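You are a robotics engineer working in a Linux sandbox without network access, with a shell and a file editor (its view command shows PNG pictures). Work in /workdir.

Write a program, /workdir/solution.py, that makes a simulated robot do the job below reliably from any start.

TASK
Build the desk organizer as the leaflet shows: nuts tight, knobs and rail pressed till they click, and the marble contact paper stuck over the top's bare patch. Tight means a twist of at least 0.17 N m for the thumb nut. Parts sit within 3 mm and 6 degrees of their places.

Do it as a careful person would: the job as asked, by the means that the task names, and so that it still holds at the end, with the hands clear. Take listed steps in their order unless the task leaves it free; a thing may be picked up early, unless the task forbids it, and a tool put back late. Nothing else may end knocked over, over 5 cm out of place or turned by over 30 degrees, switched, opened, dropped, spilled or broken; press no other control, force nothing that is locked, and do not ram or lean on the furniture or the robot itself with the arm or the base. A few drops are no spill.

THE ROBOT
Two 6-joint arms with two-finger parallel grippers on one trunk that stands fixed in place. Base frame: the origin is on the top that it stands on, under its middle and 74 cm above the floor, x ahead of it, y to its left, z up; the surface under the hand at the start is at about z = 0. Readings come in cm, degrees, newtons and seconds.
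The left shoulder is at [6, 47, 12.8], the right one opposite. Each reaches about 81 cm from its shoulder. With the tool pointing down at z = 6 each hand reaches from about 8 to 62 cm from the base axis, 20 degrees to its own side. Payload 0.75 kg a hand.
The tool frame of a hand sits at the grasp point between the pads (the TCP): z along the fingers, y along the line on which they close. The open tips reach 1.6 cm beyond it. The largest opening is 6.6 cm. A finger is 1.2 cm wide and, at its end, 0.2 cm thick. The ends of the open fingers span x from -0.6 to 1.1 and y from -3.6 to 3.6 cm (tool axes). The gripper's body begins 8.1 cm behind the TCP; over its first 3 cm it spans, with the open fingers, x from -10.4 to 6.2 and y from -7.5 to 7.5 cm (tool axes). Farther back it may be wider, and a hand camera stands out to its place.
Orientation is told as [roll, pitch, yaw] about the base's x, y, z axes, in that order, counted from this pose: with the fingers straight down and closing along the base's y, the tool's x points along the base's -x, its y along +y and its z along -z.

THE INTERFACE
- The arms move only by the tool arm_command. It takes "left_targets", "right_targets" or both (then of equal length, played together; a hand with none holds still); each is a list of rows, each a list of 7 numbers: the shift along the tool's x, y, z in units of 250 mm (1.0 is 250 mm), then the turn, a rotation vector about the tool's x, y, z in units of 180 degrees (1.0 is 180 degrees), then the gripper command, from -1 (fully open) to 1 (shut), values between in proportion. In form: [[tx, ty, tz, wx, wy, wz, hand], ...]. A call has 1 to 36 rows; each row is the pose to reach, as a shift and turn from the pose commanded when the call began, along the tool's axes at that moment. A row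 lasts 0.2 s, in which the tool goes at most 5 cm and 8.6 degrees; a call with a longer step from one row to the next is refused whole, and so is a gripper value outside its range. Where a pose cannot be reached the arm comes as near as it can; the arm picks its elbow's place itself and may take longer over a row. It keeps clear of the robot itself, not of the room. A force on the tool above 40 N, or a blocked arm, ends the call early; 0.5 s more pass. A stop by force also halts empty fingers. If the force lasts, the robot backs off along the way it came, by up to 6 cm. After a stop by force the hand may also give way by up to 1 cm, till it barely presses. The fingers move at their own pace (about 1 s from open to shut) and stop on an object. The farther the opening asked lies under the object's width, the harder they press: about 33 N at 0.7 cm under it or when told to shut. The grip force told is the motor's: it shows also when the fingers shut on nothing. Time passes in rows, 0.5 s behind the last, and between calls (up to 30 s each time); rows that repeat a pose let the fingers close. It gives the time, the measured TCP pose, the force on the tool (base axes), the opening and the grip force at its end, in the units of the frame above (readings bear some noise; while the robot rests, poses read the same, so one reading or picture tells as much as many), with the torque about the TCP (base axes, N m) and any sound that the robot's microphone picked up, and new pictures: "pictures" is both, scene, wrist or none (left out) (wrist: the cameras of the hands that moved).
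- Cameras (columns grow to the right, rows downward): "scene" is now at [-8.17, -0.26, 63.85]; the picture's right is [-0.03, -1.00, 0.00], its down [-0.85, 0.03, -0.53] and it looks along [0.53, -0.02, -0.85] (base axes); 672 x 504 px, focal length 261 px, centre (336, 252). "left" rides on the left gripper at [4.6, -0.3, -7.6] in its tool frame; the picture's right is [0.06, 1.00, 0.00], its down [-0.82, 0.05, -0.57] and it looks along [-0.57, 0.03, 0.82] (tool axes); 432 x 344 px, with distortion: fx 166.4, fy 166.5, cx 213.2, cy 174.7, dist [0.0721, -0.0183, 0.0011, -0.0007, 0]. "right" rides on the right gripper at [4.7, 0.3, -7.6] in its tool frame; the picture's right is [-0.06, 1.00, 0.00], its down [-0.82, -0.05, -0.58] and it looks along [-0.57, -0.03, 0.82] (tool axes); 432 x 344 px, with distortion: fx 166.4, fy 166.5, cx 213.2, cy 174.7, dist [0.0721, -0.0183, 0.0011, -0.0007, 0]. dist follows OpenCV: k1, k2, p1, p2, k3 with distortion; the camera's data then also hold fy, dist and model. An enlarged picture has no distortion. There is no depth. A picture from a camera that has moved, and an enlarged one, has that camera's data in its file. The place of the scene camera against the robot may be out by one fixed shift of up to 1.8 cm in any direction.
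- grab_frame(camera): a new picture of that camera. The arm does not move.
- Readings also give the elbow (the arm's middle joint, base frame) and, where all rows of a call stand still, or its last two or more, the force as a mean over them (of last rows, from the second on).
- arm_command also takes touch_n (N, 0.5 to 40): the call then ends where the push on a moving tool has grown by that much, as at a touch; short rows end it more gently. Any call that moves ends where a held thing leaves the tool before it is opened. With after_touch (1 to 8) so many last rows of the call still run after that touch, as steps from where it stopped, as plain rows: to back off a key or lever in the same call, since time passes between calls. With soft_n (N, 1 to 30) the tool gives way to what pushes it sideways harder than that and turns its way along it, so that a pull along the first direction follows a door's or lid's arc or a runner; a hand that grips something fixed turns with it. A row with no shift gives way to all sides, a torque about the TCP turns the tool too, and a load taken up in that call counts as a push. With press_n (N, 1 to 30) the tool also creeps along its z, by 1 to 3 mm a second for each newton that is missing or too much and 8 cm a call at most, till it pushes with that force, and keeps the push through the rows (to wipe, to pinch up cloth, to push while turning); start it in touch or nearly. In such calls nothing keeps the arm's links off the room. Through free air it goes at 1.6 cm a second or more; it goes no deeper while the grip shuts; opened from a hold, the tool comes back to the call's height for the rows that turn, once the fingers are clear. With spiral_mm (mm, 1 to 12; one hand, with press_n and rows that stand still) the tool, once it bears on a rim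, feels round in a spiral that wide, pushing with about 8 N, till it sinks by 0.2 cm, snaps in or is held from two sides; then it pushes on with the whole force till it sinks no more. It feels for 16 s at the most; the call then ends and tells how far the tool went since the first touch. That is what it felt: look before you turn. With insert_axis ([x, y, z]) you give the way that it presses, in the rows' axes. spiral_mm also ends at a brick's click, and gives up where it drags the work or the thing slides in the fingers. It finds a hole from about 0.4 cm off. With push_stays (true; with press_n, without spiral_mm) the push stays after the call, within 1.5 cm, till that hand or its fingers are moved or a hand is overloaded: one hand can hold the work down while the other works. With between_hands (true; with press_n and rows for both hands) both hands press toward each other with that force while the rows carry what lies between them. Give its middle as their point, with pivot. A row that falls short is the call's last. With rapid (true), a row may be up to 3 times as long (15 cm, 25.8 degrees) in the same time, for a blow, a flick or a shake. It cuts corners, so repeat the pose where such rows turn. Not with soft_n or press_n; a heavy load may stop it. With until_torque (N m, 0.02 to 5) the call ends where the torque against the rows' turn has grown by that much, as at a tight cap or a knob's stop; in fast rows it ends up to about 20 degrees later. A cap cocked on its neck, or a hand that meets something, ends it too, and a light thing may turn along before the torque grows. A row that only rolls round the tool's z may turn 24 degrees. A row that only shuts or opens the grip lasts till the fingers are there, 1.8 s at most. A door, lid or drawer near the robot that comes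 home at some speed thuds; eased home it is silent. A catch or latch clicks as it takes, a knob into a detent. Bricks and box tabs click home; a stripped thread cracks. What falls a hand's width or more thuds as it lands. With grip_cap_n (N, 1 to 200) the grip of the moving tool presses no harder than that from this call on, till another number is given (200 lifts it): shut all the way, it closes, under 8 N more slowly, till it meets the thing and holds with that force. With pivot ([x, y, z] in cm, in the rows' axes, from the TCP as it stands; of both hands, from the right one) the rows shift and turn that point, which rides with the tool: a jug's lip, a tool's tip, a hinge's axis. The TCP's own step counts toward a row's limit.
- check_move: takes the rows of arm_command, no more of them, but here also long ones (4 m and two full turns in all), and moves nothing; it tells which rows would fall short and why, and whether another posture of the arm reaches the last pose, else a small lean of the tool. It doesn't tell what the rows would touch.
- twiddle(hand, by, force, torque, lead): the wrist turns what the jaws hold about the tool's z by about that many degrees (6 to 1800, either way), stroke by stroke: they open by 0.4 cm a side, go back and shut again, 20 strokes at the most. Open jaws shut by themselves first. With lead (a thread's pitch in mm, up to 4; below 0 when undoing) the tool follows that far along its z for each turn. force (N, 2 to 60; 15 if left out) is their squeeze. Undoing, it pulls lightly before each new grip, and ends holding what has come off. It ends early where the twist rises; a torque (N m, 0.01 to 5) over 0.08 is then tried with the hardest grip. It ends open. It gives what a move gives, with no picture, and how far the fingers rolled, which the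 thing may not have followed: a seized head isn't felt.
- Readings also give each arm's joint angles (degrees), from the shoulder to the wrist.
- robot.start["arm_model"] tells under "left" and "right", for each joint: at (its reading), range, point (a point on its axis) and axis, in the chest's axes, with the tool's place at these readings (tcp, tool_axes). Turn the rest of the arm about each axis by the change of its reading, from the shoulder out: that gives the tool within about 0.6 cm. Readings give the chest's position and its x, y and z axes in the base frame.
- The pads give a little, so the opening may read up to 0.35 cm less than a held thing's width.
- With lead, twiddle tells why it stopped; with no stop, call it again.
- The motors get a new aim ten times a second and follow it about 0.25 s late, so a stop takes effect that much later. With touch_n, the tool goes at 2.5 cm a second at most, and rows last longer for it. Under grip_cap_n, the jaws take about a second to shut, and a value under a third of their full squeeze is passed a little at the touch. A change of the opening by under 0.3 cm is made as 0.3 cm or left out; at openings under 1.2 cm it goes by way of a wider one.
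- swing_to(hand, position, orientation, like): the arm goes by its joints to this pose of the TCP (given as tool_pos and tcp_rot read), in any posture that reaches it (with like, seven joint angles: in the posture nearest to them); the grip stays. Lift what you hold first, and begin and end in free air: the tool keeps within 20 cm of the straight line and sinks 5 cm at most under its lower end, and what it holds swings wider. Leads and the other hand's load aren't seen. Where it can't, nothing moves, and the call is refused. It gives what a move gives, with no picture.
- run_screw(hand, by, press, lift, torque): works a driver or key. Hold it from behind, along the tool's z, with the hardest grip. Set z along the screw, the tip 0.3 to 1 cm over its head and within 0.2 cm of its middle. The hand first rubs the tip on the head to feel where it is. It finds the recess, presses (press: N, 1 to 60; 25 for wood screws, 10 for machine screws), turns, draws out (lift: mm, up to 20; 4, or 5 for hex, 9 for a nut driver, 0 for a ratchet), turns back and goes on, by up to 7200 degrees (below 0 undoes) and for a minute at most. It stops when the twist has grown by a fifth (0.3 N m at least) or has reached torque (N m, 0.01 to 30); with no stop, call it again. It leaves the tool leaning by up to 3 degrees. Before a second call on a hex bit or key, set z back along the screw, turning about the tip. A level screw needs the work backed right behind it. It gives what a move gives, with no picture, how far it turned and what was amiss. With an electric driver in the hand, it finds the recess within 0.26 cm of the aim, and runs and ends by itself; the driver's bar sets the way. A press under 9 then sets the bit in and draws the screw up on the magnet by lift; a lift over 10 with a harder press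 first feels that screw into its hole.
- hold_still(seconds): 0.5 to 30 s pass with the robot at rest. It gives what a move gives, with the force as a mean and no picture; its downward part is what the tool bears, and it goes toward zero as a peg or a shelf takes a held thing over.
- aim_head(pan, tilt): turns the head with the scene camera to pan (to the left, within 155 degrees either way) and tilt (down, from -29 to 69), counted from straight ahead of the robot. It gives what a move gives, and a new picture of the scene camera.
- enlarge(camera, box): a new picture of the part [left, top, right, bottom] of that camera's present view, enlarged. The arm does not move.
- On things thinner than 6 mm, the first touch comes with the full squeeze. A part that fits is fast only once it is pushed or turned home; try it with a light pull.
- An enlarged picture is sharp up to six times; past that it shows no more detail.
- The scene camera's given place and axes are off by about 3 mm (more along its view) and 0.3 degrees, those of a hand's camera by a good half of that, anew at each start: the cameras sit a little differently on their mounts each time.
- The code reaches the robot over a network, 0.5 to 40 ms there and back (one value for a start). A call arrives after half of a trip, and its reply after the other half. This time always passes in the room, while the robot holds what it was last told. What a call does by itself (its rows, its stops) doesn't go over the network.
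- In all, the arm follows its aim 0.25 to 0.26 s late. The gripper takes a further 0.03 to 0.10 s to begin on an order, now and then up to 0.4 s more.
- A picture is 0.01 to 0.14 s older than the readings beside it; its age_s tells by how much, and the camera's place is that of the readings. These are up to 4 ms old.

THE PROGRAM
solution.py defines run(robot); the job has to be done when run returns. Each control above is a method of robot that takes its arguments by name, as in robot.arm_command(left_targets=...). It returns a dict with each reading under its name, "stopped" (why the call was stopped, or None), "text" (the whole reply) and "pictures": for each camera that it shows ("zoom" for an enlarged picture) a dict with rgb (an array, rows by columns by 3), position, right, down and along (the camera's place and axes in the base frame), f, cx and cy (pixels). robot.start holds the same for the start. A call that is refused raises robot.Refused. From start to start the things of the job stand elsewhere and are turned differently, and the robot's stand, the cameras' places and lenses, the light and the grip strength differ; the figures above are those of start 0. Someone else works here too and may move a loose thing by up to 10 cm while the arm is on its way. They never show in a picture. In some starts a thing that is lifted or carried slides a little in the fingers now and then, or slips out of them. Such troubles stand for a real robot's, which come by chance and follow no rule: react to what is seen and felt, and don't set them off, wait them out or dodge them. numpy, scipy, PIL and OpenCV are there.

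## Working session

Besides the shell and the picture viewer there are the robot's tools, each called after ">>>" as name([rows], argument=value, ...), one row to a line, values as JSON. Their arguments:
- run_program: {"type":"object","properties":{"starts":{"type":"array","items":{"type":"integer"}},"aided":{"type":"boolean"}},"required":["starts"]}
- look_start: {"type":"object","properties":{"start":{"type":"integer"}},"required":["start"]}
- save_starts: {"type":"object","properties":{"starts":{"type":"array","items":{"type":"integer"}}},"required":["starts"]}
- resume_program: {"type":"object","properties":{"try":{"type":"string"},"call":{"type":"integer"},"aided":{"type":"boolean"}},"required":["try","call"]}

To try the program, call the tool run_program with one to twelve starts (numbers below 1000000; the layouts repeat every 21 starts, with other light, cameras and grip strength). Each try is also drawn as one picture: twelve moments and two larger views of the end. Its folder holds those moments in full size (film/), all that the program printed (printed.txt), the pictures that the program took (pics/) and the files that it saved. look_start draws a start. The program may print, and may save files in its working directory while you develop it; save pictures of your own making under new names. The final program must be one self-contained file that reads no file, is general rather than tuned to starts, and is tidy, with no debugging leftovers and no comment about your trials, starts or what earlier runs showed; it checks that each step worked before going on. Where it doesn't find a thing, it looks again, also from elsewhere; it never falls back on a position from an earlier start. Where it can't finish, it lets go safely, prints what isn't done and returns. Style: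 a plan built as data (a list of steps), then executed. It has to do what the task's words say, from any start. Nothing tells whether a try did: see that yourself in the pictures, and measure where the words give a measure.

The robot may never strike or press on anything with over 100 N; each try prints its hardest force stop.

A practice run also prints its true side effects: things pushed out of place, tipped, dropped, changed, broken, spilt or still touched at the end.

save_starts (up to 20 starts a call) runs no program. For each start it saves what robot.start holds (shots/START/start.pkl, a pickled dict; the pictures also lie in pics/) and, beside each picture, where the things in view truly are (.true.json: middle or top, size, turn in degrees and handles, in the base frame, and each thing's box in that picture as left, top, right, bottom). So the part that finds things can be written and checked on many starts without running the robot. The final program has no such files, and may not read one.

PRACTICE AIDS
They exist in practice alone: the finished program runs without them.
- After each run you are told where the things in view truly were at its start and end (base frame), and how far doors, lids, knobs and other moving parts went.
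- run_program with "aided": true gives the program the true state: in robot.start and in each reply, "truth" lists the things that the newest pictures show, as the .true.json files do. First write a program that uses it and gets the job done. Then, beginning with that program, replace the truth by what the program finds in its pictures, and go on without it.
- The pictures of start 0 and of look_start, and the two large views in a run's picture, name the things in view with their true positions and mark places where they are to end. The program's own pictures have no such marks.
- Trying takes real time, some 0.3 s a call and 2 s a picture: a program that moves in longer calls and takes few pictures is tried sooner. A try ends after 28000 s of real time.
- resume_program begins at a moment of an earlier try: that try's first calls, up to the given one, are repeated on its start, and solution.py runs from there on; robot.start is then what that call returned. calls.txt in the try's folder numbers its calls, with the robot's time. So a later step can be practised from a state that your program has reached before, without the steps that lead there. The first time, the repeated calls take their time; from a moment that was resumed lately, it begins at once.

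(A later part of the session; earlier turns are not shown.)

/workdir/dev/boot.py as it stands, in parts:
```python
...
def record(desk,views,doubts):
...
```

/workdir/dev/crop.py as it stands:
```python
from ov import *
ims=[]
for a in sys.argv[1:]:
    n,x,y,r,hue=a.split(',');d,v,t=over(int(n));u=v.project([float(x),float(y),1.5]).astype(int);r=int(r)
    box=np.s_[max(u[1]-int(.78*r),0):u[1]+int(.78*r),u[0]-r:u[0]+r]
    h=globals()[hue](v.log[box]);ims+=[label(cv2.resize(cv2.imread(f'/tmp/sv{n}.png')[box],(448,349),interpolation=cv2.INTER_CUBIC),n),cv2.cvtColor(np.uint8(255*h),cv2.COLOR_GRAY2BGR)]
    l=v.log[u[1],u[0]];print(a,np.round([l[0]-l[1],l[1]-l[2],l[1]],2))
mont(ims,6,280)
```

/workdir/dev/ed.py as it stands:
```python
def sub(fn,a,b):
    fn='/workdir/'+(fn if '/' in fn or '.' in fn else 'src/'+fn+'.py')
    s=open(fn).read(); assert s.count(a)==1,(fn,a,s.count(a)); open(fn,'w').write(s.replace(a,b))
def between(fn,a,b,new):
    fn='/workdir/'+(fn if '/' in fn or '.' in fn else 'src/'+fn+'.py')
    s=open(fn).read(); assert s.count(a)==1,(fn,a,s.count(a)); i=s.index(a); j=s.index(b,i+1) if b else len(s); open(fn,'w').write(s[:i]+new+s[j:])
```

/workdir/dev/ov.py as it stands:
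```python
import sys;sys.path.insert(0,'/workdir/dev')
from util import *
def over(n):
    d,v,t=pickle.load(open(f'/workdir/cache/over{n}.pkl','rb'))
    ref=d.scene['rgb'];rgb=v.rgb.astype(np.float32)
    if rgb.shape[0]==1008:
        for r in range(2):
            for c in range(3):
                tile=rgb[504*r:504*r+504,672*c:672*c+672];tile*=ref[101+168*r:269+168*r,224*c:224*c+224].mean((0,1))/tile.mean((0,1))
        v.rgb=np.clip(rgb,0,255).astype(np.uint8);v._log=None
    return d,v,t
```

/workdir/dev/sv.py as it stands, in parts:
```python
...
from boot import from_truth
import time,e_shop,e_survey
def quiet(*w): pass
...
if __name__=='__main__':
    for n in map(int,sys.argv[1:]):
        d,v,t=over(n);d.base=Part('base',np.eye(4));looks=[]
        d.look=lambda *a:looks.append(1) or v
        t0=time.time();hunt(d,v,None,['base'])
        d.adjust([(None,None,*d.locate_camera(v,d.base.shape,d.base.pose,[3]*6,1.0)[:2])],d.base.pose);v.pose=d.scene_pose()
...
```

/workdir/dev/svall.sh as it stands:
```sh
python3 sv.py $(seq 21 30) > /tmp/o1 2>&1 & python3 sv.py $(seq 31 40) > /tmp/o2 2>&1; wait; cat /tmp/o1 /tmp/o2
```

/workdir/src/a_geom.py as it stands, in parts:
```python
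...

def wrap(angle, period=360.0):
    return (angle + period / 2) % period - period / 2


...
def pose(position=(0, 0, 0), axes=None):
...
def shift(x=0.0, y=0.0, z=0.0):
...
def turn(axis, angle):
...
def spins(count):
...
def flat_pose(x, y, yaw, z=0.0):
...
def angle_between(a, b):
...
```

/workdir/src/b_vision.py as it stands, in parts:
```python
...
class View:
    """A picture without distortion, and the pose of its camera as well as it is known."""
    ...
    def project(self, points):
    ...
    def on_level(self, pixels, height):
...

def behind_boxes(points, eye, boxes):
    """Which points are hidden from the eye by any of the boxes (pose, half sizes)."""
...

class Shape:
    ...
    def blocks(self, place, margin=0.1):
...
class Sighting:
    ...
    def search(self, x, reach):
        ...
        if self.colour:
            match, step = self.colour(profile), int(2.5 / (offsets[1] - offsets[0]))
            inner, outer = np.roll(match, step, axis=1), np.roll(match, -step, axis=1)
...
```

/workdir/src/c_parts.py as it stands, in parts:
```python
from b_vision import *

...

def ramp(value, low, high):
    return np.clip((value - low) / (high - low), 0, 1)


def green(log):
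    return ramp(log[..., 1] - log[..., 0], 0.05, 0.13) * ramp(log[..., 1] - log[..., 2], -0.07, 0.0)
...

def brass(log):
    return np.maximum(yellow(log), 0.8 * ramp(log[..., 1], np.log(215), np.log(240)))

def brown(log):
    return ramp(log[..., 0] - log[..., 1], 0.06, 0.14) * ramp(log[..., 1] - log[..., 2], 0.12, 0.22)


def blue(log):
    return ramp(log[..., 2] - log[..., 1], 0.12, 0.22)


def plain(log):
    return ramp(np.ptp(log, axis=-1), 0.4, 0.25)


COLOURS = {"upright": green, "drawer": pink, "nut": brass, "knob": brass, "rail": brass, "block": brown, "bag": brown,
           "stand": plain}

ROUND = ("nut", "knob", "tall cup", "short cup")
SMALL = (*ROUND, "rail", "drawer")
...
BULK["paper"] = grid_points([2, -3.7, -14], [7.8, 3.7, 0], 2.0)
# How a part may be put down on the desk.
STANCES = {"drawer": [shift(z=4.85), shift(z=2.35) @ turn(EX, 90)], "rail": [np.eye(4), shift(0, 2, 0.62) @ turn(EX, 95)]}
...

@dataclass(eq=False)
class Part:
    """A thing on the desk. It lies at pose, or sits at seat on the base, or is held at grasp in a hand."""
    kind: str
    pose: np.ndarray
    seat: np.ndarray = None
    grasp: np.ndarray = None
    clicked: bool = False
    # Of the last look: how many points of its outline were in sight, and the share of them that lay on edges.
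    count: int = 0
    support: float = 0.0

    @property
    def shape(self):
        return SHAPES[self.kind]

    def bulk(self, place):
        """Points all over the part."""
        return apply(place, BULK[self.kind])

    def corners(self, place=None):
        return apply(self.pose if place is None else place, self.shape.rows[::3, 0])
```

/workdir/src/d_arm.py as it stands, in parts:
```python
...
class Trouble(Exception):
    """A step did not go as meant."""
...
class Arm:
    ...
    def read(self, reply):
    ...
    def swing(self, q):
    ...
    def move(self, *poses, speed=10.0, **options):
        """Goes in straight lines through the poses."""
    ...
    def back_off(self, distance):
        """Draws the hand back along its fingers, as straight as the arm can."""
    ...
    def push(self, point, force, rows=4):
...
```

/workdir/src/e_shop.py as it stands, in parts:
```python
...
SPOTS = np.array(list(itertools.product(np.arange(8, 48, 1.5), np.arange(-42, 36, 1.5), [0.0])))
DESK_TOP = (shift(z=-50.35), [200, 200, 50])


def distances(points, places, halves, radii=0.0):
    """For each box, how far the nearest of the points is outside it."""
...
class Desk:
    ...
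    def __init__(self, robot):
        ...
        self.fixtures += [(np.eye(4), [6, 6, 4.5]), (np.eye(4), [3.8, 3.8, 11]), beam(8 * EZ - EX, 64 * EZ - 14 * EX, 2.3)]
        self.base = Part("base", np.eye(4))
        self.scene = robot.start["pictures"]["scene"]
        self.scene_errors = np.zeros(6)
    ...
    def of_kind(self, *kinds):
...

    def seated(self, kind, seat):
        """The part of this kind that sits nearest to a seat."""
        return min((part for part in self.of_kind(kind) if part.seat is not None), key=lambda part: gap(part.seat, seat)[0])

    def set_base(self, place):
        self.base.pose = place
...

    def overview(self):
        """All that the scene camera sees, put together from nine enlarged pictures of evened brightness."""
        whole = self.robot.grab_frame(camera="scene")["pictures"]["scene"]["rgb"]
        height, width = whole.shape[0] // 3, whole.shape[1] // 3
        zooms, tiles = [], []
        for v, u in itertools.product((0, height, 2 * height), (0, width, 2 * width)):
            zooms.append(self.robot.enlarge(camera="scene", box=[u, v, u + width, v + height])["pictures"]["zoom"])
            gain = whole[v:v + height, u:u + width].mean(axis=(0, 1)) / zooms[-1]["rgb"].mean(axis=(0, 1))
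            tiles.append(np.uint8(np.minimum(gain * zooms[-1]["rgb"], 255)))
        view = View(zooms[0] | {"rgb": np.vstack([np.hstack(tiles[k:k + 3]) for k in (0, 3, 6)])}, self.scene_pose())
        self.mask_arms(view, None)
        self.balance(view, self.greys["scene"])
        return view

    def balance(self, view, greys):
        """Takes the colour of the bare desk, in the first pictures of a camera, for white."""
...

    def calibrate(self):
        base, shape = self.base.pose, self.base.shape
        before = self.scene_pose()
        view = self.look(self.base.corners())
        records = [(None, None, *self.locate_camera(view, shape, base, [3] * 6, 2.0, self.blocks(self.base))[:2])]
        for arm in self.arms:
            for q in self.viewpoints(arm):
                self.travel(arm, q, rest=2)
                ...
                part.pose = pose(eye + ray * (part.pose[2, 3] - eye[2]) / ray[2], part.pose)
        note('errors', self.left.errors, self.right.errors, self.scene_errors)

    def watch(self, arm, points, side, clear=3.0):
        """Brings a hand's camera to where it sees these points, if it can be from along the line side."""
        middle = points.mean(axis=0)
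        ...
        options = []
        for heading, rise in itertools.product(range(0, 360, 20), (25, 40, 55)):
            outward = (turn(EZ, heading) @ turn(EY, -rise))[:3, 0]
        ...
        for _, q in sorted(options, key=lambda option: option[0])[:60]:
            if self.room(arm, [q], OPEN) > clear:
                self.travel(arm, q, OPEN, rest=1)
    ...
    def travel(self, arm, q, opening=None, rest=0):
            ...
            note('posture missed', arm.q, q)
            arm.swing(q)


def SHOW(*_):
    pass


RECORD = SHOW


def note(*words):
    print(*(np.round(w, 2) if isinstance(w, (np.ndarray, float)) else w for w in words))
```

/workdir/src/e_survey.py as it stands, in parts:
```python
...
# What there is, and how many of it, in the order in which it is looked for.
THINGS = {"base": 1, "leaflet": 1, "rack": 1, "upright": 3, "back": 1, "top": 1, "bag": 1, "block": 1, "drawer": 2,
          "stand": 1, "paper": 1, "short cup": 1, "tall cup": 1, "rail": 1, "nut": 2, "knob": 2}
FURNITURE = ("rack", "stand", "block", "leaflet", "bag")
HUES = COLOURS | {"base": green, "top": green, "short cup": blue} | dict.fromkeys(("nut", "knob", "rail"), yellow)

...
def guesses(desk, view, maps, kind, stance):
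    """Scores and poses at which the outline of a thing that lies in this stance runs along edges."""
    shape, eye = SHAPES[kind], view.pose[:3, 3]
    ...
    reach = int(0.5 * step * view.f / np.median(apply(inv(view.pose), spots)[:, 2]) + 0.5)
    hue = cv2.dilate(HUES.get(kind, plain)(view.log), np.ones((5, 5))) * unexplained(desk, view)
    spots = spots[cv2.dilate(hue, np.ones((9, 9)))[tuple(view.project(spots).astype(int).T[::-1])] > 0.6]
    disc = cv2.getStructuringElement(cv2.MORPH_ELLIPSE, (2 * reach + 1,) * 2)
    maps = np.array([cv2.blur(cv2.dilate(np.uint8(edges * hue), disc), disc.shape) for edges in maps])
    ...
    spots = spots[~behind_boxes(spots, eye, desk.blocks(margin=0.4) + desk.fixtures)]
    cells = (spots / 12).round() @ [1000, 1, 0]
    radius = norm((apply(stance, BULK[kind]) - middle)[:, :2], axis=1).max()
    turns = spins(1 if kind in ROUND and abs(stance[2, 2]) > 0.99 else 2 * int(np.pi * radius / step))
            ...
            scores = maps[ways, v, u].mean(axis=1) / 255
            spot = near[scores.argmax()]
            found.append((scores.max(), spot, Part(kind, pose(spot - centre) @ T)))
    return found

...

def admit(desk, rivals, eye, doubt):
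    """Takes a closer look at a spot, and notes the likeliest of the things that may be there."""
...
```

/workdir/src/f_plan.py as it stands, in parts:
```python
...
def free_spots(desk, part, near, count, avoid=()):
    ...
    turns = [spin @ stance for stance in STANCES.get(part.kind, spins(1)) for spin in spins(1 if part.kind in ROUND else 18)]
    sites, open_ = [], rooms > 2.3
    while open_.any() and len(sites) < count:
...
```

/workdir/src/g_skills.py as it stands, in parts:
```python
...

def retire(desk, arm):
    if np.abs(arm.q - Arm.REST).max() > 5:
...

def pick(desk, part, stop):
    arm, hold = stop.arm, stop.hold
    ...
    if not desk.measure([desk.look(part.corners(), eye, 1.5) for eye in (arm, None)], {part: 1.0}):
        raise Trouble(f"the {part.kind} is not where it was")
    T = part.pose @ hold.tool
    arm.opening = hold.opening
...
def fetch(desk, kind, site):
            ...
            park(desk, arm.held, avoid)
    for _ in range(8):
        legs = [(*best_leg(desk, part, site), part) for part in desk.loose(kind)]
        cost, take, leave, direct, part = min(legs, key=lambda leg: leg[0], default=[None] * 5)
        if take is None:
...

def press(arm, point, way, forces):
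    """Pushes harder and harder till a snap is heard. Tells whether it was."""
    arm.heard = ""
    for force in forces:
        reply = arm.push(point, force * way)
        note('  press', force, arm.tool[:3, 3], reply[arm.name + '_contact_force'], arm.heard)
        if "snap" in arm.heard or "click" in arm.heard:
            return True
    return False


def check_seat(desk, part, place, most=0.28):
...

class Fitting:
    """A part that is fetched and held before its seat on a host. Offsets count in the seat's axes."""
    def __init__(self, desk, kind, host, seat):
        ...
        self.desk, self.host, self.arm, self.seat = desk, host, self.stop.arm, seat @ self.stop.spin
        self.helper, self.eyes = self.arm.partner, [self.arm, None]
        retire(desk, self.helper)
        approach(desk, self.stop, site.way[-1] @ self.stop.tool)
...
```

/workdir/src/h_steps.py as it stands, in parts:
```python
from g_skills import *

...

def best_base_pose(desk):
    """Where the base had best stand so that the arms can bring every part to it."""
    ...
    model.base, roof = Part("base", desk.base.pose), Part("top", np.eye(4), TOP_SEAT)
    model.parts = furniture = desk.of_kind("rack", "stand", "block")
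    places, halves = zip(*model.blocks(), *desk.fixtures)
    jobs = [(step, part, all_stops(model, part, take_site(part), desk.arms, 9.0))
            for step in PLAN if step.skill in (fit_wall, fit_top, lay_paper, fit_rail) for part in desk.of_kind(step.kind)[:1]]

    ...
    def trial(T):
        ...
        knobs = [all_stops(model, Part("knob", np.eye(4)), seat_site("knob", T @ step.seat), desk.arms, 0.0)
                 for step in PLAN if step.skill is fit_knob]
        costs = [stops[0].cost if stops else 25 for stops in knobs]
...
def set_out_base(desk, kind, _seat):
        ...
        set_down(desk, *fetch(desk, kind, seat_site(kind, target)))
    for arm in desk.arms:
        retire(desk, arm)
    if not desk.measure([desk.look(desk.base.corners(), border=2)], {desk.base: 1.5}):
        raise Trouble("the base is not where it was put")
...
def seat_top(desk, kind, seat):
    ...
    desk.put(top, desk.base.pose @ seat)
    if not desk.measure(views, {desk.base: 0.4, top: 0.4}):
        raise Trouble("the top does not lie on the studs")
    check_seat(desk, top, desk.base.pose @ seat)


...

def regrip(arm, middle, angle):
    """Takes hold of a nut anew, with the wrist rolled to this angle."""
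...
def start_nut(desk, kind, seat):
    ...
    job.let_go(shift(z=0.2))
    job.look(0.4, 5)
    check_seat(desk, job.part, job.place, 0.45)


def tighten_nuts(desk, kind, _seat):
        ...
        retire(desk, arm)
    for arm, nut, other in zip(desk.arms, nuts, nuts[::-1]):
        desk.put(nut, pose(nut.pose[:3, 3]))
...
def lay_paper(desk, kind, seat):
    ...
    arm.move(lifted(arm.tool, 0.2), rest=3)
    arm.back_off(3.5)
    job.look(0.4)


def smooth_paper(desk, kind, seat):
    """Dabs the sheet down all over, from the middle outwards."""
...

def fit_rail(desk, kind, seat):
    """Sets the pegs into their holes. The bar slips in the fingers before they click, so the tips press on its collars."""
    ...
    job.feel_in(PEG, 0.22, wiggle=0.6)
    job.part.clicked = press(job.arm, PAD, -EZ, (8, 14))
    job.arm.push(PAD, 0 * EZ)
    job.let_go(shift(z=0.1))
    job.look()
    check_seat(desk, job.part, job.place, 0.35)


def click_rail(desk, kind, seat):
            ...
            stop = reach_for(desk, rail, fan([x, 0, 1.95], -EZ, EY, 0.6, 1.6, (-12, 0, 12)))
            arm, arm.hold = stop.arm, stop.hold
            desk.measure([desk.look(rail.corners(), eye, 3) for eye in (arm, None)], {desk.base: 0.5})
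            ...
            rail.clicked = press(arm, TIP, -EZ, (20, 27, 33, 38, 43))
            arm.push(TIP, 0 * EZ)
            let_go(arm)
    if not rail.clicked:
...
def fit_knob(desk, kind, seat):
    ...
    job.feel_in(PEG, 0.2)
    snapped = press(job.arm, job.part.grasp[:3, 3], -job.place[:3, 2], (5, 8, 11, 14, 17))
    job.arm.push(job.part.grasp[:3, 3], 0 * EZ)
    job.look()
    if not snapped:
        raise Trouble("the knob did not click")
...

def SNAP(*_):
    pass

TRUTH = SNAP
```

View /workdir/m.png

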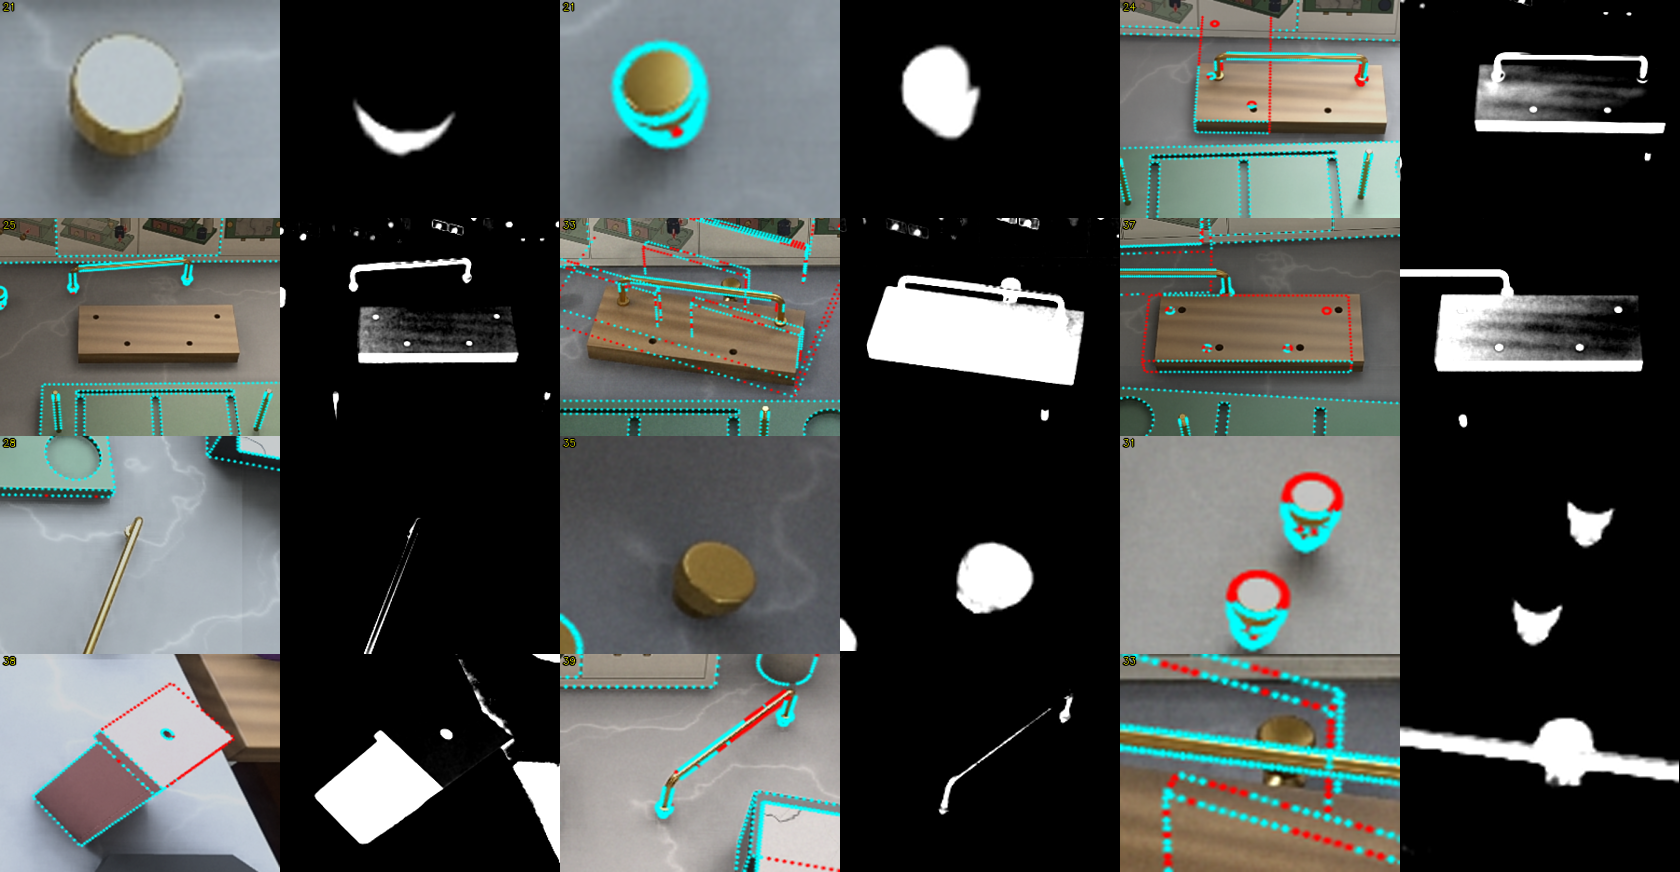

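```bash
cd /workdir/dev; cat > /tmp/e.py <<'E'
from ed import *
between('c_parts','def brass(log):','ROUND =','''def brown(log):
    return ramp(log[..., 0] - log[..., 2], 0.15, 0.25) * ramp(log[..., 1] - log[..., 2], 0.04, 0.1)


def blue(log):
    return ramp(log[..., 2] - log[..., 1], 0.12, 0.22)


def plain(log):
    return ramp(np.ptp(log, axis=-1), 0.4, 0.25)


COLOURS = {"upright": green, "drawer": pink, "nut": yellow, "knob": yellow, "rail": yellow, "block": brown, "bag": brown,
           "stand": plain}

''')
between('c_parts','def ramp(','def green','')
sub('a_geom','def wrap(','''def ramp(value, low, high):
    return np.clip((value - low) / (high - low), 0, 1)


def wrap(''')
sub('b_vision','def behind_boxes(','''def shows(colour, log):
    """How well pixels fit a colour; glare fits any."""
    return np.maximum(colour(log), 0.8 * ramp(log[..., 1], 5.37, 5.48))


def behind_boxes(''')
sub('b_vision','match, step = self.colour(profile),','match, step = shows(self.colour, profile),')
between('e_shop','    def overview(self):','    def balance(','''    def overview(self):
        """All that the scene camera sees, put together from nine enlarged pictures."""
        height, width = self.scene["rgb"].shape[:2]
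        tiles = [[self.robot.enlarge(camera="scene", box=[u, v, u + width // 3, v + height // 3])["pictures"]["zoom"]
                  for u in range(0, width, width // 3)] for v in range(0, height, height // 3)]
        rgb = np.vstack([np.hstack([tile["rgb"] for tile in row]) for row in tiles])
        view = View(tiles[0][0] | {"rgb": rgb}, self.scene_pose())
        self.mask_arms(view, None)
        self.balance(view, self.greys["scene"])
        for seam in range(-3, 3):
            view.masked[height + seam::height] = view.masked[:, width + seam::width] = 1
        return view

''')
sub('e_survey','''HUES = COLOURS | {"base": green, "top": green, "short cup": blue} | dict.fromkeys(("nut", "knob", "rail"), yellow)''',
'''HUES = COLOURS | {"base": green, "top": green, "short cup": blue, "rack": lambda log: np.maximum(green(log), brown(log))}''')
sub('e_survey','''    hue = cv2.dilate(HUES.get(kind, plain)(view.log), np.ones((5, 5))) * unexplained(desk, view)
    spots = spots[cv2.dilate(hue, np.ones((9, 9)))[tuple(view.project(spots).astype(int).T[::-1])] > 0.6]
''','''    colour = HUES.get(kind, plain)
    spots = spots[cv2.dilate(colour(view.log), np.ones((25, 25)))[tuple(view.project(spots).astype(int).T[::-1])] > 0.8]
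    hue = cv2.dilate(shows(colour, view.log), np.ones((5, 5))) * unexplained(desk, view)
''')
between('e_survey','def admit(',None,'''def likeliest(desk, rivals, eye, doubt):
    """Takes a closer look at a spot. Gives those of the things that may be there that are seen best: one or none."""
    view = desk.look(rivals[0].corners(), eye, 2.5)
    rivals = [part for part in rivals if desk.measure([view], {part: doubt}, 0.5 if part.kind in FURNITURE else FOUND)
              and all(gap(part.pose, other.pose)[0] > 1.5 for other in desk.loose(*SMALL, *PANELS))]
    return sorted(rivals, key=lambda part: part.count * part.shape.spacing * (part.support - 0.6))[-1:]


def search(desk, view, maps, eye, kind):
    """The things of a kind that a view shows and that are not known yet, the surest first."""
    alike = ("nut", "knob") if kind in ("nut", "knob") else [kind]
    options = sorted((option for other in alike for stance in LIES.get(other, spins(1))
                      for option in guesses(desk, view, maps, other, stance)), key=lambda option: -option[0])
    found = []
    for _ in range(6):
        if not options or options[0][0] < 0.25 or sum(part.support > 0.85 for part in found) >= missing(desk, kind):
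            break
        rivals, (best, spot, _) = [], options[0]
        for score, middle, part in options:
            if score > 0.7 * best and norm(middle - spot) < 2.2 and all(
                    other.kind != part.kind or gap(other.pose, part.pose)[1] > 25 for other in rivals):
                rivals.append(part)
        found += [part for part in likeliest(desk, rivals[:6], eye, 2.5 * SHAPES[kind].spacing + 0.2)
                  if part.kind == kind and all(gap(part.pose, other.pose)[0] > 2 for other in found)]
        note('  tried', kind, float(best), spot, [(p.kind, round(p.support, 2)) for p in rivals[:6]])
        options = [option for option in options if norm(option[1] - spot) >= 2.2]
    return sorted(found, key=lambda part: -part.support)


def hunt(desk, view, eye, kinds):
    """Looks for what is missing of these kinds: where it is kept, then all over a view."""
    maps = edge_maps(view)
    for kind in kinds:
        for place in [holder.pose @ home for keeper, kept, home in HOMES if kept == kind for holder in desk.of_kind(keeper)]:
            if missing(desk, kind):
                desk.parts += likeliest(desk, [Part(kind, place)], eye, 0.3 if kind in SMALL else 0.8)
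        if missing(desk, kind):
            desk.parts += search(desk, view, maps, eye, kind)[:missing(desk, kind)]
''')
sub('dev/sv.py',"hunt(d,v,None,['base'])","hunt(d,v,None,['base']);d.base=d.parts[0]")
sub('dev/sv.py',"    for n in map(int,sys.argv[1:]):","    if '-v' in sys.argv: e_survey.note=print;sys.argv.remove('-v')\n    for n in map(int,sys.argv[1:]):")
between('dev/ov.py',"    ref=d.scene","    return d,v,t","""    for s in range(-3,3): v.masked[504+s::504]=v.masked[:,672+s::672]=1
""")
E
python3 - < /tmp/e.py; sh svall.sh
```

```text
21 35s 24 rail:0.99z-0.0 MISSING:knob(1/1)
22 42s 26 rail:0.98z-0.0
23 34s 24 rail:0.93z0.6
24 21s 25 rail:0.89z1.1
25 35s 28 rail:0.97z-0.0 MISSING:knob(1/1)
26 39s 25 rail:0.88!!(1.6,1)@49,-14z-0.0
27 37s 28 rail:0.99z-0.0
28 32s 25 rail:0.88z-0.0 MISSING:nut(1/1)
29 42s 30 rail:0.96z-0.0
30 39s 30 rail:0.97z-0.0
31 38s 24 rail:0.91z0.6
32 40s 29 rail:0.94z0.6
33 25s 23 rail:0.98z1.1 MISSING:knob(1/2)
34 45s 28 rail:0.98z-0.0
35 35s 28 rail:0.97z-0.0 MISSING:nut(1/2)
36 32s 29 rail:0.95z-0.0
37 37s 30 rail:0.97z-0.0
38 31s 24 rail:0.93z-0.0
39 36s 29 rail:0.73z-0.0
40 42s 28 rail:0.98z-0.0
```

```bash
cd /workdir/dev; (python3 sv.py -v 35 21| grep -E 'tried (nut|knob)|^[23]' | cut -c1-150) > /tmp/o1 & python3 sv.py -v 26 33 | grep -E 'tried (rail|knob)|^[23]'| cut -c1-190; wait; cat /tmp/o1; python3 crop.py 26,49,-14,130,yellow 39,47,-17,100,yellow  33,53,-1,50,yellow
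```

```text
  tried rail 0.7419607843137255 [ 49.  -13.4   3.8] [('rail', 0.87), ('rail', 0.88)]
  tried knob 0.826078431372549 [ 16.44  -17.64    0.375] [('knob', 0.96)]
  tried knob 0.8152287581699346 [ 20.76  -10.68    0.375] [('knob', 0.95)]
26 37s 25 rail:0.88!!(1.6,1)@49,-14z-0.0
  tried knob 0.7995424836601307 [52.2   15.     0.375] [('knob', 0.95)]
  tried knob 0.25973856209150326 [ 70.2  -56.4    0.55] [('nut', 0.14), ('knob', 0.2)]
33 24s 23 rail:0.98z1.1 MISSING:knob(1/2)
  tried nut 0.9009803921568628 [ 24.9  -33.     0.55] [('nut', 0.95)]
  tried nut 0.8692156862745098 [19.32   6.6    0.375] [('knob', 0.96)]
  tried nut 0.7619607843137255 [ 49.8   -30.12    0.375] [('knob', 0.96)]
  tried nut 0.6791503267973856 [ 27.24  -39.72    0.375] [('knob', 0.71)]
  tried knob 0.8794117647058823 [ 27.6  -40.2    0.55] [('nut', 0.94), ('knob', 0.66)]
  tried knob 0.8692156862745098 [19.32   6.6    0.375] [('knob', 0.96)]
  tried knob 0.7619607843137255 [ 49.8   -30.12    0.375] [('knob', 0.96)]
35 34s 28 rail:0.97z-0.0 MISSING:nut(1/2)
  tried nut 0.883921568627451 [ 63.   -25.2    0.55] [('nut', 0.97), ('knob', 0.63)]
  tried nut 0.86359477124183 [19.08  11.88   0.375] [('knob', 0.96)]
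  tried nut 0.8373856209150327 [22.2  -6.6   0.55] [('nut', 0.95)]
  tried knob 0.86359477124183 [19.08  11.88   0.375] [('knob', 0.96)]
21 34s 24 rail:0.99z-0.0 MISSING:knob(1/1)
26,49,-14,130,yellow [0.23 0.36 4.71]
39,47,-17,100,yellow [0.1  0.08 5.05]
33,53,-1,50,yellow [0.34 0.54 4.3 ]
```

View /workdir/m.png

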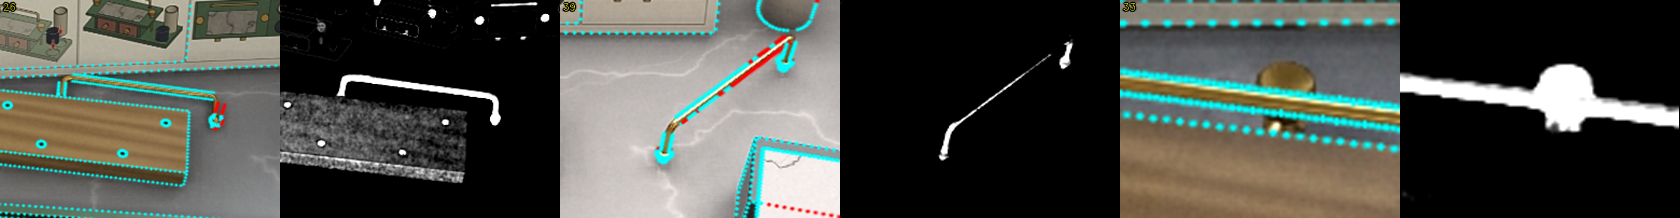

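```bash
cd /workdir; ls -d runs/*start12 runs/*start13 runs/*start19; ls runs/014_start12 2>/dev/null; for d in runs/*start12 runs/*start13 runs/*start19; do echo == $d; grep -ih -E "left the tool|leaves|slip|moved|thud" $d/*.txt | cut -c1-220 | head -4; grep -h FAILED $d/printed.txt | head -3; done
```

```text
runs/005_start12
runs/006_start12
runs/006_start13
runs/007_start13
runs/008_start13
runs/009_start13
runs/010_start12
runs/010_start13
runs/011_start12
runs/011_start13
runs/012_start13
runs/014_start13
runs/014_start19
== runs/005_start12
refused swing_to {'hand': 'left', 'position': [np.float64(30.89331051402434), np.float64(-0.820111968709802), np.float64(19.785459864914127)], 'orientation': [-9.507466382326005, 11.270056994652897, -121.1707422377241]} 
refused swing_to {'hand': 'left', 'position': [np.float64(40.50257638725755), np.float64(0.941001596306684), np.float64(19.320414518321922)], 'orientation': [8.991597630941344, -0.23252294489112713, 60.79772647930883]} i
refused swing_to {'hand': 'left', 'position': [np.float64(39.227528579626494), np.float64(2.610411609628498), np.float64(23.472721055762207)], 'orientation': [-15.365375501169188, 4.291936554562528, -46.143539468509104]}
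refused swing_to {'hand': 'left', 'position': [np.float64(41.89425207794679), np.float64(1.3842966245043375), np.float64(20.428289409697374)], 'orientation': [-9.59610209051107, 16.193483656727473, -27.69415565497184]} i
== runs/006_start12
== runs/010_start12
== runs/011_start12
== runs/006_start13
== runs/007_start13
== runs/008_start13
== runs/009_start13
== runs/010_start13
== runs/011_start13
== runs/012_start13
8 start the right nut FAILED Trouble('the nut did not find its way in') call 227
== runs/014_start13
7 start the left nut FAILED Trouble('the nut did not find its way in') call 205
== runs/014_start19
5 lay the top on FAILED Trouble('the top sits 8 mm and 8 degrees off its place') call 226
```

```bash
cd /workdir/dev; cat > /tmp/e.py <<'E'
from ed import *
# ---- parts
between('c_parts','# How a part may be put down on the desk.','@dataclass(eq=False)\nclass Part','''# How a part may be put down on the desk, and how it may be found there.
STANCES = {"drawer": [shift(z=4.85), shift(z=2.35) @ turn(EX, 90)], "rail": [np.eye(4), shift(0, 2, 0.62) @ turn(EX, 95)],
           "upright": [shift(z=2.8)], "back": [shift(z=2.8)], "top": [shift(z=5.8) @ turn(EX, 90)], "paper": [shift(z=3)]}
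LIES = STANCES | dict.fromkeys((*PANELS, "paper"), [])


''')
# ---- desk
between('e_shop','    def seated(self','    def set_base','''    def seated(self, kind, seat):
        """The part of this kind that has been brought to a seat, or None."""
        return next((part for part in self.of_kind(kind) if part.seat is not None and gap(part.seat, seat)[0] < 7), None)

''')
sub('e_shop','''        self.base = Part("base", np.eye(4))
''','''        self.fixtures += OUT_OF_BOUNDS
        self.base = Part("base", np.eye(4))
''')
sub('e_shop','''DESK_TOP = (shift(z=-50.35), [200, 200, 50])
''','''DESK_TOP = (shift(z=-50.35), [200, 200, 50])
# The arms keep off the wall with its sill, and off the things on the next table.
OUT_OF_BOUNDS = [(shift(88, 0, 60), [20, 100, 50]), (shift(91, 0, 0), [20, 100, 10]), (shift(50, -78, 0), [24, 20, 8])]
''')
sub('e_shop','''    def calibrate(self):
        base, shape = self.base.pose, self.base.shape
        before = self.scene_pose()
        view = self.look(self.base.corners())
        records = [(None, None, *self.locate_camera(view, shape, base, [3] * 6, 2.0, self.blocks(self.base))[:2])]
        for arm in self.arms:
''','''    def calibrate(self, arms):
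        """Finds the errors of the scene camera and of these arms, and corrects the parts that were seen with the old ones."""
        base, shape = self.base.pose, self.base.shape
        before = self.scene_pose()
        view = self.look(self.base.corners())
        records = [(None, None, *self.locate_camera(view, shape, base, [3] * 6, 2.0, self.blocks(self.base))[:2])]
        misses = self.adjust(records, base)
        for arm in arms:
''')
sub('e_shop','''        note('errors', self.left.errors, self.right.errors, self.scene_errors)
''','''        note('errors', self.left.errors, self.right.errors, self.scene_errors)
        if any(sum(record[0] is arm and miss < 6 for record, miss in zip(records, misses)) < 5 for arm in arms):
            raise Trouble("the hand cameras do not agree on where the base is")
''')
sub('e_shop','def watch(self, arm, points, side, clear=3.0):','def watch(self, arm, points, side, rises=(25, 40, 55)):')
sub('e_shop','range(0, 360, 20), (25, 40, 55)):','range(0, 360, 20), rises):')
sub('e_shop','if self.room(arm, [q], OPEN) > clear:','if self.room(arm, [q], OPEN) > 3:')
sub('e_shop','''            arm.swing(q)

''','''            arm.swing(q)

    def retire(self, arm):
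        if np.abs(arm.q - Arm.REST).max() > 5:
            self.travel(arm, Arm.REST)

    def clear_view(self):
        """Takes both arms to rest, the higher hand first."""
        for arm in sorted(self.arms, key=lambda arm: -arm.tool[2, 3]):
            with contextlib.suppress(Trouble):
                self.retire(arm)
        for arm in self.arms:
            self.retire(arm)

    def nearest_arms(self, points):
        return sorted(self.arms, key=lambda arm: norm(points.mean(axis=0) - arm.kin.shoulder))

''')
# ---- survey
sub('e_survey','THINGS = {"base": 1, "leaflet"','THINGS = {"leaflet"')
sub('e_survey','''    cells = (spots / 12).round() @ [1000, 1, 0]
''','')
sub('e_survey','''    found = []
    for cell, spin''','''    cells, found = (spots / (12 if turns[1:] else 3)).round() @ [1000, 1, 0], []
    for cell, spin''')
sub('e_survey','''            spot = near[scores.argmax()]
            found.append((scores.max(), spot, Part(kind, pose(spot - centre) @ T)))
    return found''','''            part = Part(kind, pose(near[scores.argmax()] - centre) @ T)
            found.append((scores.max(), view.on_level(view.project(part.bulk(part.pose).mean(axis=0)), 2), part))
    return sorted(found, key=lambda option: -option[0])''')
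sub('e_survey','"""Scores and poses at which the outline of a thing that lies in this stance runs along edges."""',
 '"""Where the outline of a thing in this stance runs along edges: a score, the spot in the line of sight, and the thing."""')
between('e_survey','def likeliest(','    rivals = [part for part in rivals if','''def likeliest(desk, rivals, eyes, doubt):
    """Takes a closer look at a spot. Of the things that may be there, gives the one that is seen best, or none."""
    views = [desk.look(rivals[0].corners(), eye, 2.5) for eye in eyes]
''')
sub('e_survey','desk.measure([view], {part: doubt}, 0.5','desk.measure(views, {part: doubt}, 0.5')
s=open('/workdir/src/e_survey.py').read()
for a,b in (('maps, eye, kind)','maps, eyes, kind)'),('rivals[:6], eye,','rivals[:6], eyes,'),('view, eye, kinds','view, eyes, kinds'),('place)], eye,','place)], eyes,')): s=s.replace(a,b)
s+='''

def find_base(desk, view):
    """Finds the base anew, with all that is on it."""
    rest, before = copy.copy(desk), desk.base.pose
    rest.parts = desk.loose(*THINGS)
    for _, _, guess in guesses(rest, view, edge_maps(view), "base", np.eye(4))[:5]:
        desk.set_base(guess.pose)
        if desk.measure([desk.look(desk.base.corners(), border=2.5)], {desk.base: 1.5}):
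            return
    desk.set_base(before)
    raise Trouble("the base is not in sight")


def find(desk, kind):
    """Looks for missing parts of a kind with the scene camera, and then with the hands behind what is in its way."""
    desk.clear_view()
    hunt(desk, desk.overview(), [None], [kind])
    spots = np.array(list(itertools.product(range(-2, 67, 2), range(-54, 50, 2), [1.0])))
    screens = [desk.blocks(*desk.loose(*THINGS), margin=1)]
    screens += [part.shape.blocks(part.pose, 1) for part in desk.loose("stand", "drawer", "tall cup", "top", "rack", "block")]
    for screen in screens:
        hidden = spots[behind_boxes(spots, desk.scene_pose()[:3, 3], screen)]
        for arm in desk.nearest_arms(hidden) if len(hidden) else ():
            if missing(desk, kind) and not arm.held and desk.watch(arm, hidden, EZ, (50, 65, 85)):
                hunt(desk, desk.look(hidden, arm, 3), [arm], [kind])
                desk.retire(arm)
                break


def check_desk(desk):
    """Makes sure that the base and the loose parts are where they were, and looks for those that are not."""
    if not desk.measure([desk.look(desk.base.corners(), border=2.5)], {desk.base: 1.0}) and not desk.holder(desk.base):
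        find_base(desk, desk.overview())
    quarters, gone = {}, set()
    for part in desk.loose(*SMALL):
        if not desk.holder(part):
            quarters.setdefault((part.pose[0, 3] > 32, part.pose[1, 3] > -12), []).append(part)
    for parts in quarters.values():
        view = desk.look(np.concatenate([part.corners() for part in parts]), border=2.5)
        for part in parts:
            seen = copy.copy(part)
            desk.parts.remove(part)
            if desk.measure([view], {seen: 0.8}, 0.5) or seen.count < 40:
                desk.parts.append(part)
            else:
                gone.add(part.kind)
    if gone:
        note('gone', gone)
        hunt(desk, desk.overview(), [None], [kind for kind in THINGS if kind in gone])
'''
open('/workdir/src/e_survey.py','w').write(s)
# ---- plan
sub('f_plan','sites, open_ = [], rooms > 2.3','sites, open_ = [], (rooms > 2.3) & ~behind_boxes(spots, desk.scene_pose()[:3, 3], desk.blocks(part))')
# ---- skills
between('g_skills','def retire(desk','def pick(','')
sub('g_skills','''        raise Trouble(f"the {part.kind} is not where it was")
''','''        if part is not desk.base:
            desk.parts.remove(part)
            hunt(desk, desk.look(part.corners(), arm, 4), [arm, None], [part.kind])
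        raise Trouble(f"the {part.kind} is not where it was")
''')
sub('g_skills','''    for _ in range(8):
        legs = [(*best_leg(desk, part, site), part) for part in desk.loose(kind)]
''','''    if not desk.loose(kind):
        find(desk, kind)
    for _ in range(8):
        astray = [part for part in desk.loose(kind) if gap(part.pose, site.places[0])[0] < 4]
        legs = [(*best_leg(desk, part, site), part) for part in astray or desk.loose(kind)]
''')
between('g_skills','def press(','class Fitting','''def press(arm, point, way, forces):
    """Pushes harder and harder till a snap has been heard, and eases off. Tells whether it has."""
    for force in forces:
        if "snap" not in arm.heard:
            reply = arm.push(point, force * way)
            note('  press', force, arm.tool[:3, 3], reply[arm.name + '_contact_force'], arm.heard)
    arm.push(point, 0 * way)
    return "snap" in arm.heard


''')
sub('g_skills','''        self.helper, self.eyes = self.arm.partner, [self.arm, None]
''','''        self.helper, self.eyes, self.arm.heard = self.arm.partner, [self.arm, None], ""
''')
import re
for m in ('g_skills','h_steps'):
    fn=f'/workdir/src/{m}.py';s=open(fn).read();open(fn,'w').write(s.replace('retire(desk, ','desk.retire('))
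# ---- steps
sub('h_steps','def best_base_pose(desk):','''def survey(desk, _kind, _seat):
    """Finds the things on the desk, and calibrates the cameras and the arms on the base."""
    for arm in desk.arms:
        arm.swing(Arm.REST)
    desk.scene = desk.robot.aim_head(pan=0, tilt=55)["pictures"]["scene"]
    desk.parts = [desk.base]
    view = desk.overview()
    find_base(desk, view)
    desk.calibrate([])
    view.pose = desk.scene_pose()
    hunt(desk, view, [None], THINGS)
    desk.calibrate(desk.arms)
    if not desk.measure([desk.look(desk.base.corners())], {desk.base: 0.2}, 0.75):
        raise Trouble("the base has moved")


def best_base_pose(desk):''')
sub('h_steps','desk.of_kind("rack", "stand", "block")','desk.of_kind(*FURNITURE)')
sub('h_steps','if step.skill in (fit_wall','if step.bring in (fit_wall')
sub('h_steps','if step.skill is fit_knob','if step.bring is fit_knob')
sub('h_steps','''    for arm in desk.arms:
        desk.retire(arm)
    if not desk.measure([desk.look(desk.base.corners(), border=2)]''','''    desk.clear_view()
    if not desk.measure([desk.look(desk.base.corners(), border=2)]''')
between('h_steps','''    if not desk.measure(views, {desk.base: 0.4, top: 0.4}):''','def regrip','''    desk.measure(views, {desk.base: 0.4, top: 0.4})


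''')
sub('h_steps','''    job.look(0.4, 5)
    check_seat(desk, job.part, job.place, 0.45)
''','')
sub('h_steps','''    for arm in desk.arms:
        desk.retire(arm)
    for arm, nut, other''','''    for arm, nut, other''')
sub('h_steps','''    arm.back_off(3.5)
    job.look(0.4)
''','''    arm.back_off(3.5)
''')
between('h_steps','def smooth_paper(','def fit_rail','''def smooth_paper(desk, _kind, _seat):
    """Dabs the sheet down all over, from the middle outwards."""
    spots = [(side * x, PATCH_Y + y) for side in (-1, 1) for x in np.linspace(0.8, 7, 5) for y in (-1.8, 1.8)]
    dab(desk, desk.seated("top", TOP_SEAT), spots)


''')
sub('h_steps','''    job.arm.push(PAD, 0 * EZ)
    job.let_go(shift(z=0.1))
    job.look()
    check_seat(desk, job.part, job.place, 0.35)
''','''    job.let_go(shift(z=0.1))
''')
sub('h_steps','''            arm.push(TIP, 0 * EZ)
''','')
sub('h_steps','arm, arm.hold = stop.arm, stop.hold','arm, arm.hold, arm.heard = stop.arm, stop.hold, ""')
sub('h_steps','''    job.arm.push(job.part.grasp[:3, 3], 0 * EZ)
''','')
between('h_steps','@dataclass\nclass Step:','def SNAP','''@dataclass
class Step:
    """bring takes a part of this kind to its seat on the base, finish does the rest; then it may be so many cm proud."""
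    name: str
    kind: str = None
    seat: np.ndarray = None
    bring: object = None
    finish: object = None
    proud: float = 0.3


SIDES = (("left", -1), ("right", 1))
BAYS = [(side, shift(MIDDLE + 4 * k, -0.2, DECK + 2.35) @ turn(EX, 90)) for side, k in SIDES]
PLAN = [
    Step("look over the desk", finish=survey),
    Step("set out the base", "base", finish=set_out_base),
    *(Step(f"fit the {side} upright", "upright", flat_pose(MIDDLE + 8 * k, -0.4, -90 if k < 0 else 90, 3.8), fit_wall)
      for side, k in (("left", -1), ("middle", 0), ("right", 1))),
    Step("fit the back panel", "back", shift(MIDDLE, 4.9, 3.8), fit_wall),
    Step("lay the top on", "top", TOP_SEAT, fit_top, seat_top),
    *(Step(f"start the {side} nut", "nut", shift(MIDDLE + k * STUD_X, 0, ROOF), start_nut, proud=1.2) for side, k in SIDES),
    Step("tighten the nuts", "nut", finish=tighten_nuts),
    Step("stick the paper over the patch", "paper", shift(MIDDLE, PATCH_Y, ROOF), lay_paper, smooth_paper),
    Step("press the rail in", "rail", shift(MIDDLE, RAIL_Y, ROOF - PEG), fit_rail, click_rail),
    *(Step(f"slide the {side} drawer in", "drawer", bay, fit_drawer, shut_drawer) for side, bay in BAYS),
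    *(Step(f"press the {side} knob in", "knob", bay @ shift(z=4.85 - PEG), fit_knob) for side, bay in BAYS),
    Step("set the tall cup in", "tall cup", shift(12.5, 2.9, 1.0), fit_cup),
    Step("set the short cup in", "short cup", shift(12.5, -2.9, 1.0), fit_cup),
]


def misfit(part, seat):
    """How far a part is beside its seat and proud of it, and how much it is tilted."""
    off = inv(seat) @ part.seat
    return norm(off[:2, 3]), off[2, 3], angle_between(off[:3, 2], EZ)


def inspect(desk, step, proud):
    """Raises Trouble unless the step's part is seen in its seat. One that has missed it counts as loose again."""
    desk.clear_view()
    part = desk.seated(step.kind, step.seat)
    believed, limits = part.seat, (0.3, proud, 3 + 10 * proud)
    views = [desk.look(part.corners(), border=6)]
    fine = desk.measure(views, {desk.base: 0.6, part: 0.5}) and np.less(misfit(part, step.seat), limits).all()
    note('  sits', part.kind, np.array(misfit(part, step.seat)), part.support)
    desk.put(part, desk.base.pose @ believed)
    if fine:
        return
    for arm in desk.nearest_arms(part.corners()):
        if desk.watch(arm, part.corners(), desk.base.pose[:3, 0 if part.kind == "upright" else 1]):
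            views.append(desk.look(part.corners(), arm, 6))
            desk.retire(arm)
            break
    for seat, doubt in [(believed, 0.5)] + [(believed @ shift(z=out), 1.5) for out in (0, 2.5, 5)]:
        desk.put(part, desk.base.pose @ seat)
        if desk.measure(views, {desk.base: 0.6, part: doubt}):
            beside, above, tilt = misfit(part, step.seat)
            note('  sits2', part.kind, np.array(misfit(part, step.seat)), part.support)
            if np.less((beside, above, tilt), limits).all():
                return
            if part.kind != "paper" and not part.clicked and (beside > 0.6 or above > proud + 0.1 and not step.finish):
                part.seat = None
            raise Trouble(f"the {part.kind} sits {10 * np.hypot(beside, above):.0f} mm and {tilt:.0f} degrees off its place")
    desk.parts.remove(part)
    find(desk, part.kind)
    if missing(desk, part.kind):
        desk.parts.append(part)
        desk.put(part, desk.base.pose @ believed)
    raise Trouble(f"the {part.kind} is not to be seen in its place")


def perform(desk, step):
    if step.kind:
        check_desk(desk)
    if step.bring and not desk.seated(step.kind, step.seat):
        step.bring(desk, step.kind, step.seat)
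    if step.bring and step.finish and step.kind != "paper":
        inspect(desk, step, 8.0)
    if step.finish:
        step.finish(desk, step.kind, step.seat)
    if step.bring:
        inspect(desk, step, step.proud)


def withdraw(desk):
    """Takes both hands out of the work, with whatever they still hold."""
    for arm in desk.arms:
        with contextlib.suppress(Trouble, desk.robot.Refused):
            if arm.held and arm.grip(0.0) < arm.hold.width / 2 - 0.1:
                if arm.held is not desk.base:
                    desk.parts.remove(arm.held)
                arm.held = None
            if not arm.held and arm.opening == 0 and arm.width > 0.2:
                arm.grip(min(arm.width + 1.2, OPEN))
            if arm.exit is not None:
                arm.move(arm.exit, speed=4)
    with contextlib.suppress(Trouble, desk.robot.Refused):
        desk.clear_view()


def attempt(desk, step):
    """Tries a step a few times. Gives what was wrong in the end, or None once it is done."""
    flaws = []
    while len(flaws) < (2 if step.bring and not step.finish and desk.seated(step.kind, step.seat) else 5):
        try:
            perform(desk, step)
            return None
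        except (Trouble, ValueError, desk.robot.Refused) as flaw:
            FAILED(desk, step, flaw)
            flaws.append(flaw)
        finally:
            withdraw(desk)
    return flaws[-1]


def empty_hands(desk):
    """Puts down whatever the hands still hold."""
    for arm in desk.arms:
        if arm.held:
            with contextlib.suppress(Trouble, desk.robot.Refused):
                park(desk, arm.held, [])
            withdraw(desk)


def run(robot):
    desk = Desk(robot)
    for k, step in enumerate(PLAN):
        flaw = attempt(desk, step)
        if flaw:
            print(f"Not done: {step.name} ({flaw}).")
        if flaw and not (step.bring and desk.seated(step.kind, step.seat)):
            empty_hands(desk)
            for later in PLAN[k + 1:]:
                print(f"Not done: {later.name}.")
            return


''')
sub('h_steps','TRUTH = SNAP','TRUTH = FAILED = SNAP')
sub('h_steps','''    snapped = press(''','''    job.part.clicked = press(''')
sub('h_steps','    if not snapped:','    if not job.part.clicked:')
E
python3 - < /tmp/e.py; grep -n "hunt(d,v,None" sv.py; grep -h -o "heard[^|]*" ../runs/0[34]*/log.txt | sort | uniq -c; grep -h "^cal" ../runs/014*/notes.txt | awk 'NR%12==0' | cut -c1-200
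```

```text
31:        t0=time.time();hunt(d,v,None,['base']);d.base=d.parts[0]
33:        hunt(d,v,None,THINGS)
      1 heard: snap
cal right 1.0 [0.5 0.9 1.3 0.6 1.6 1.1 1.6 1.2 0.9 1.1 1.4 1.2 0.4 0.8 0.9]
cal right 0.99 [0.8 1.8 1.3 0.8 1.2 1.4 1.3 0.7 1.7 1.2 0.8 0.8 0.4 0.9 1.1]
```

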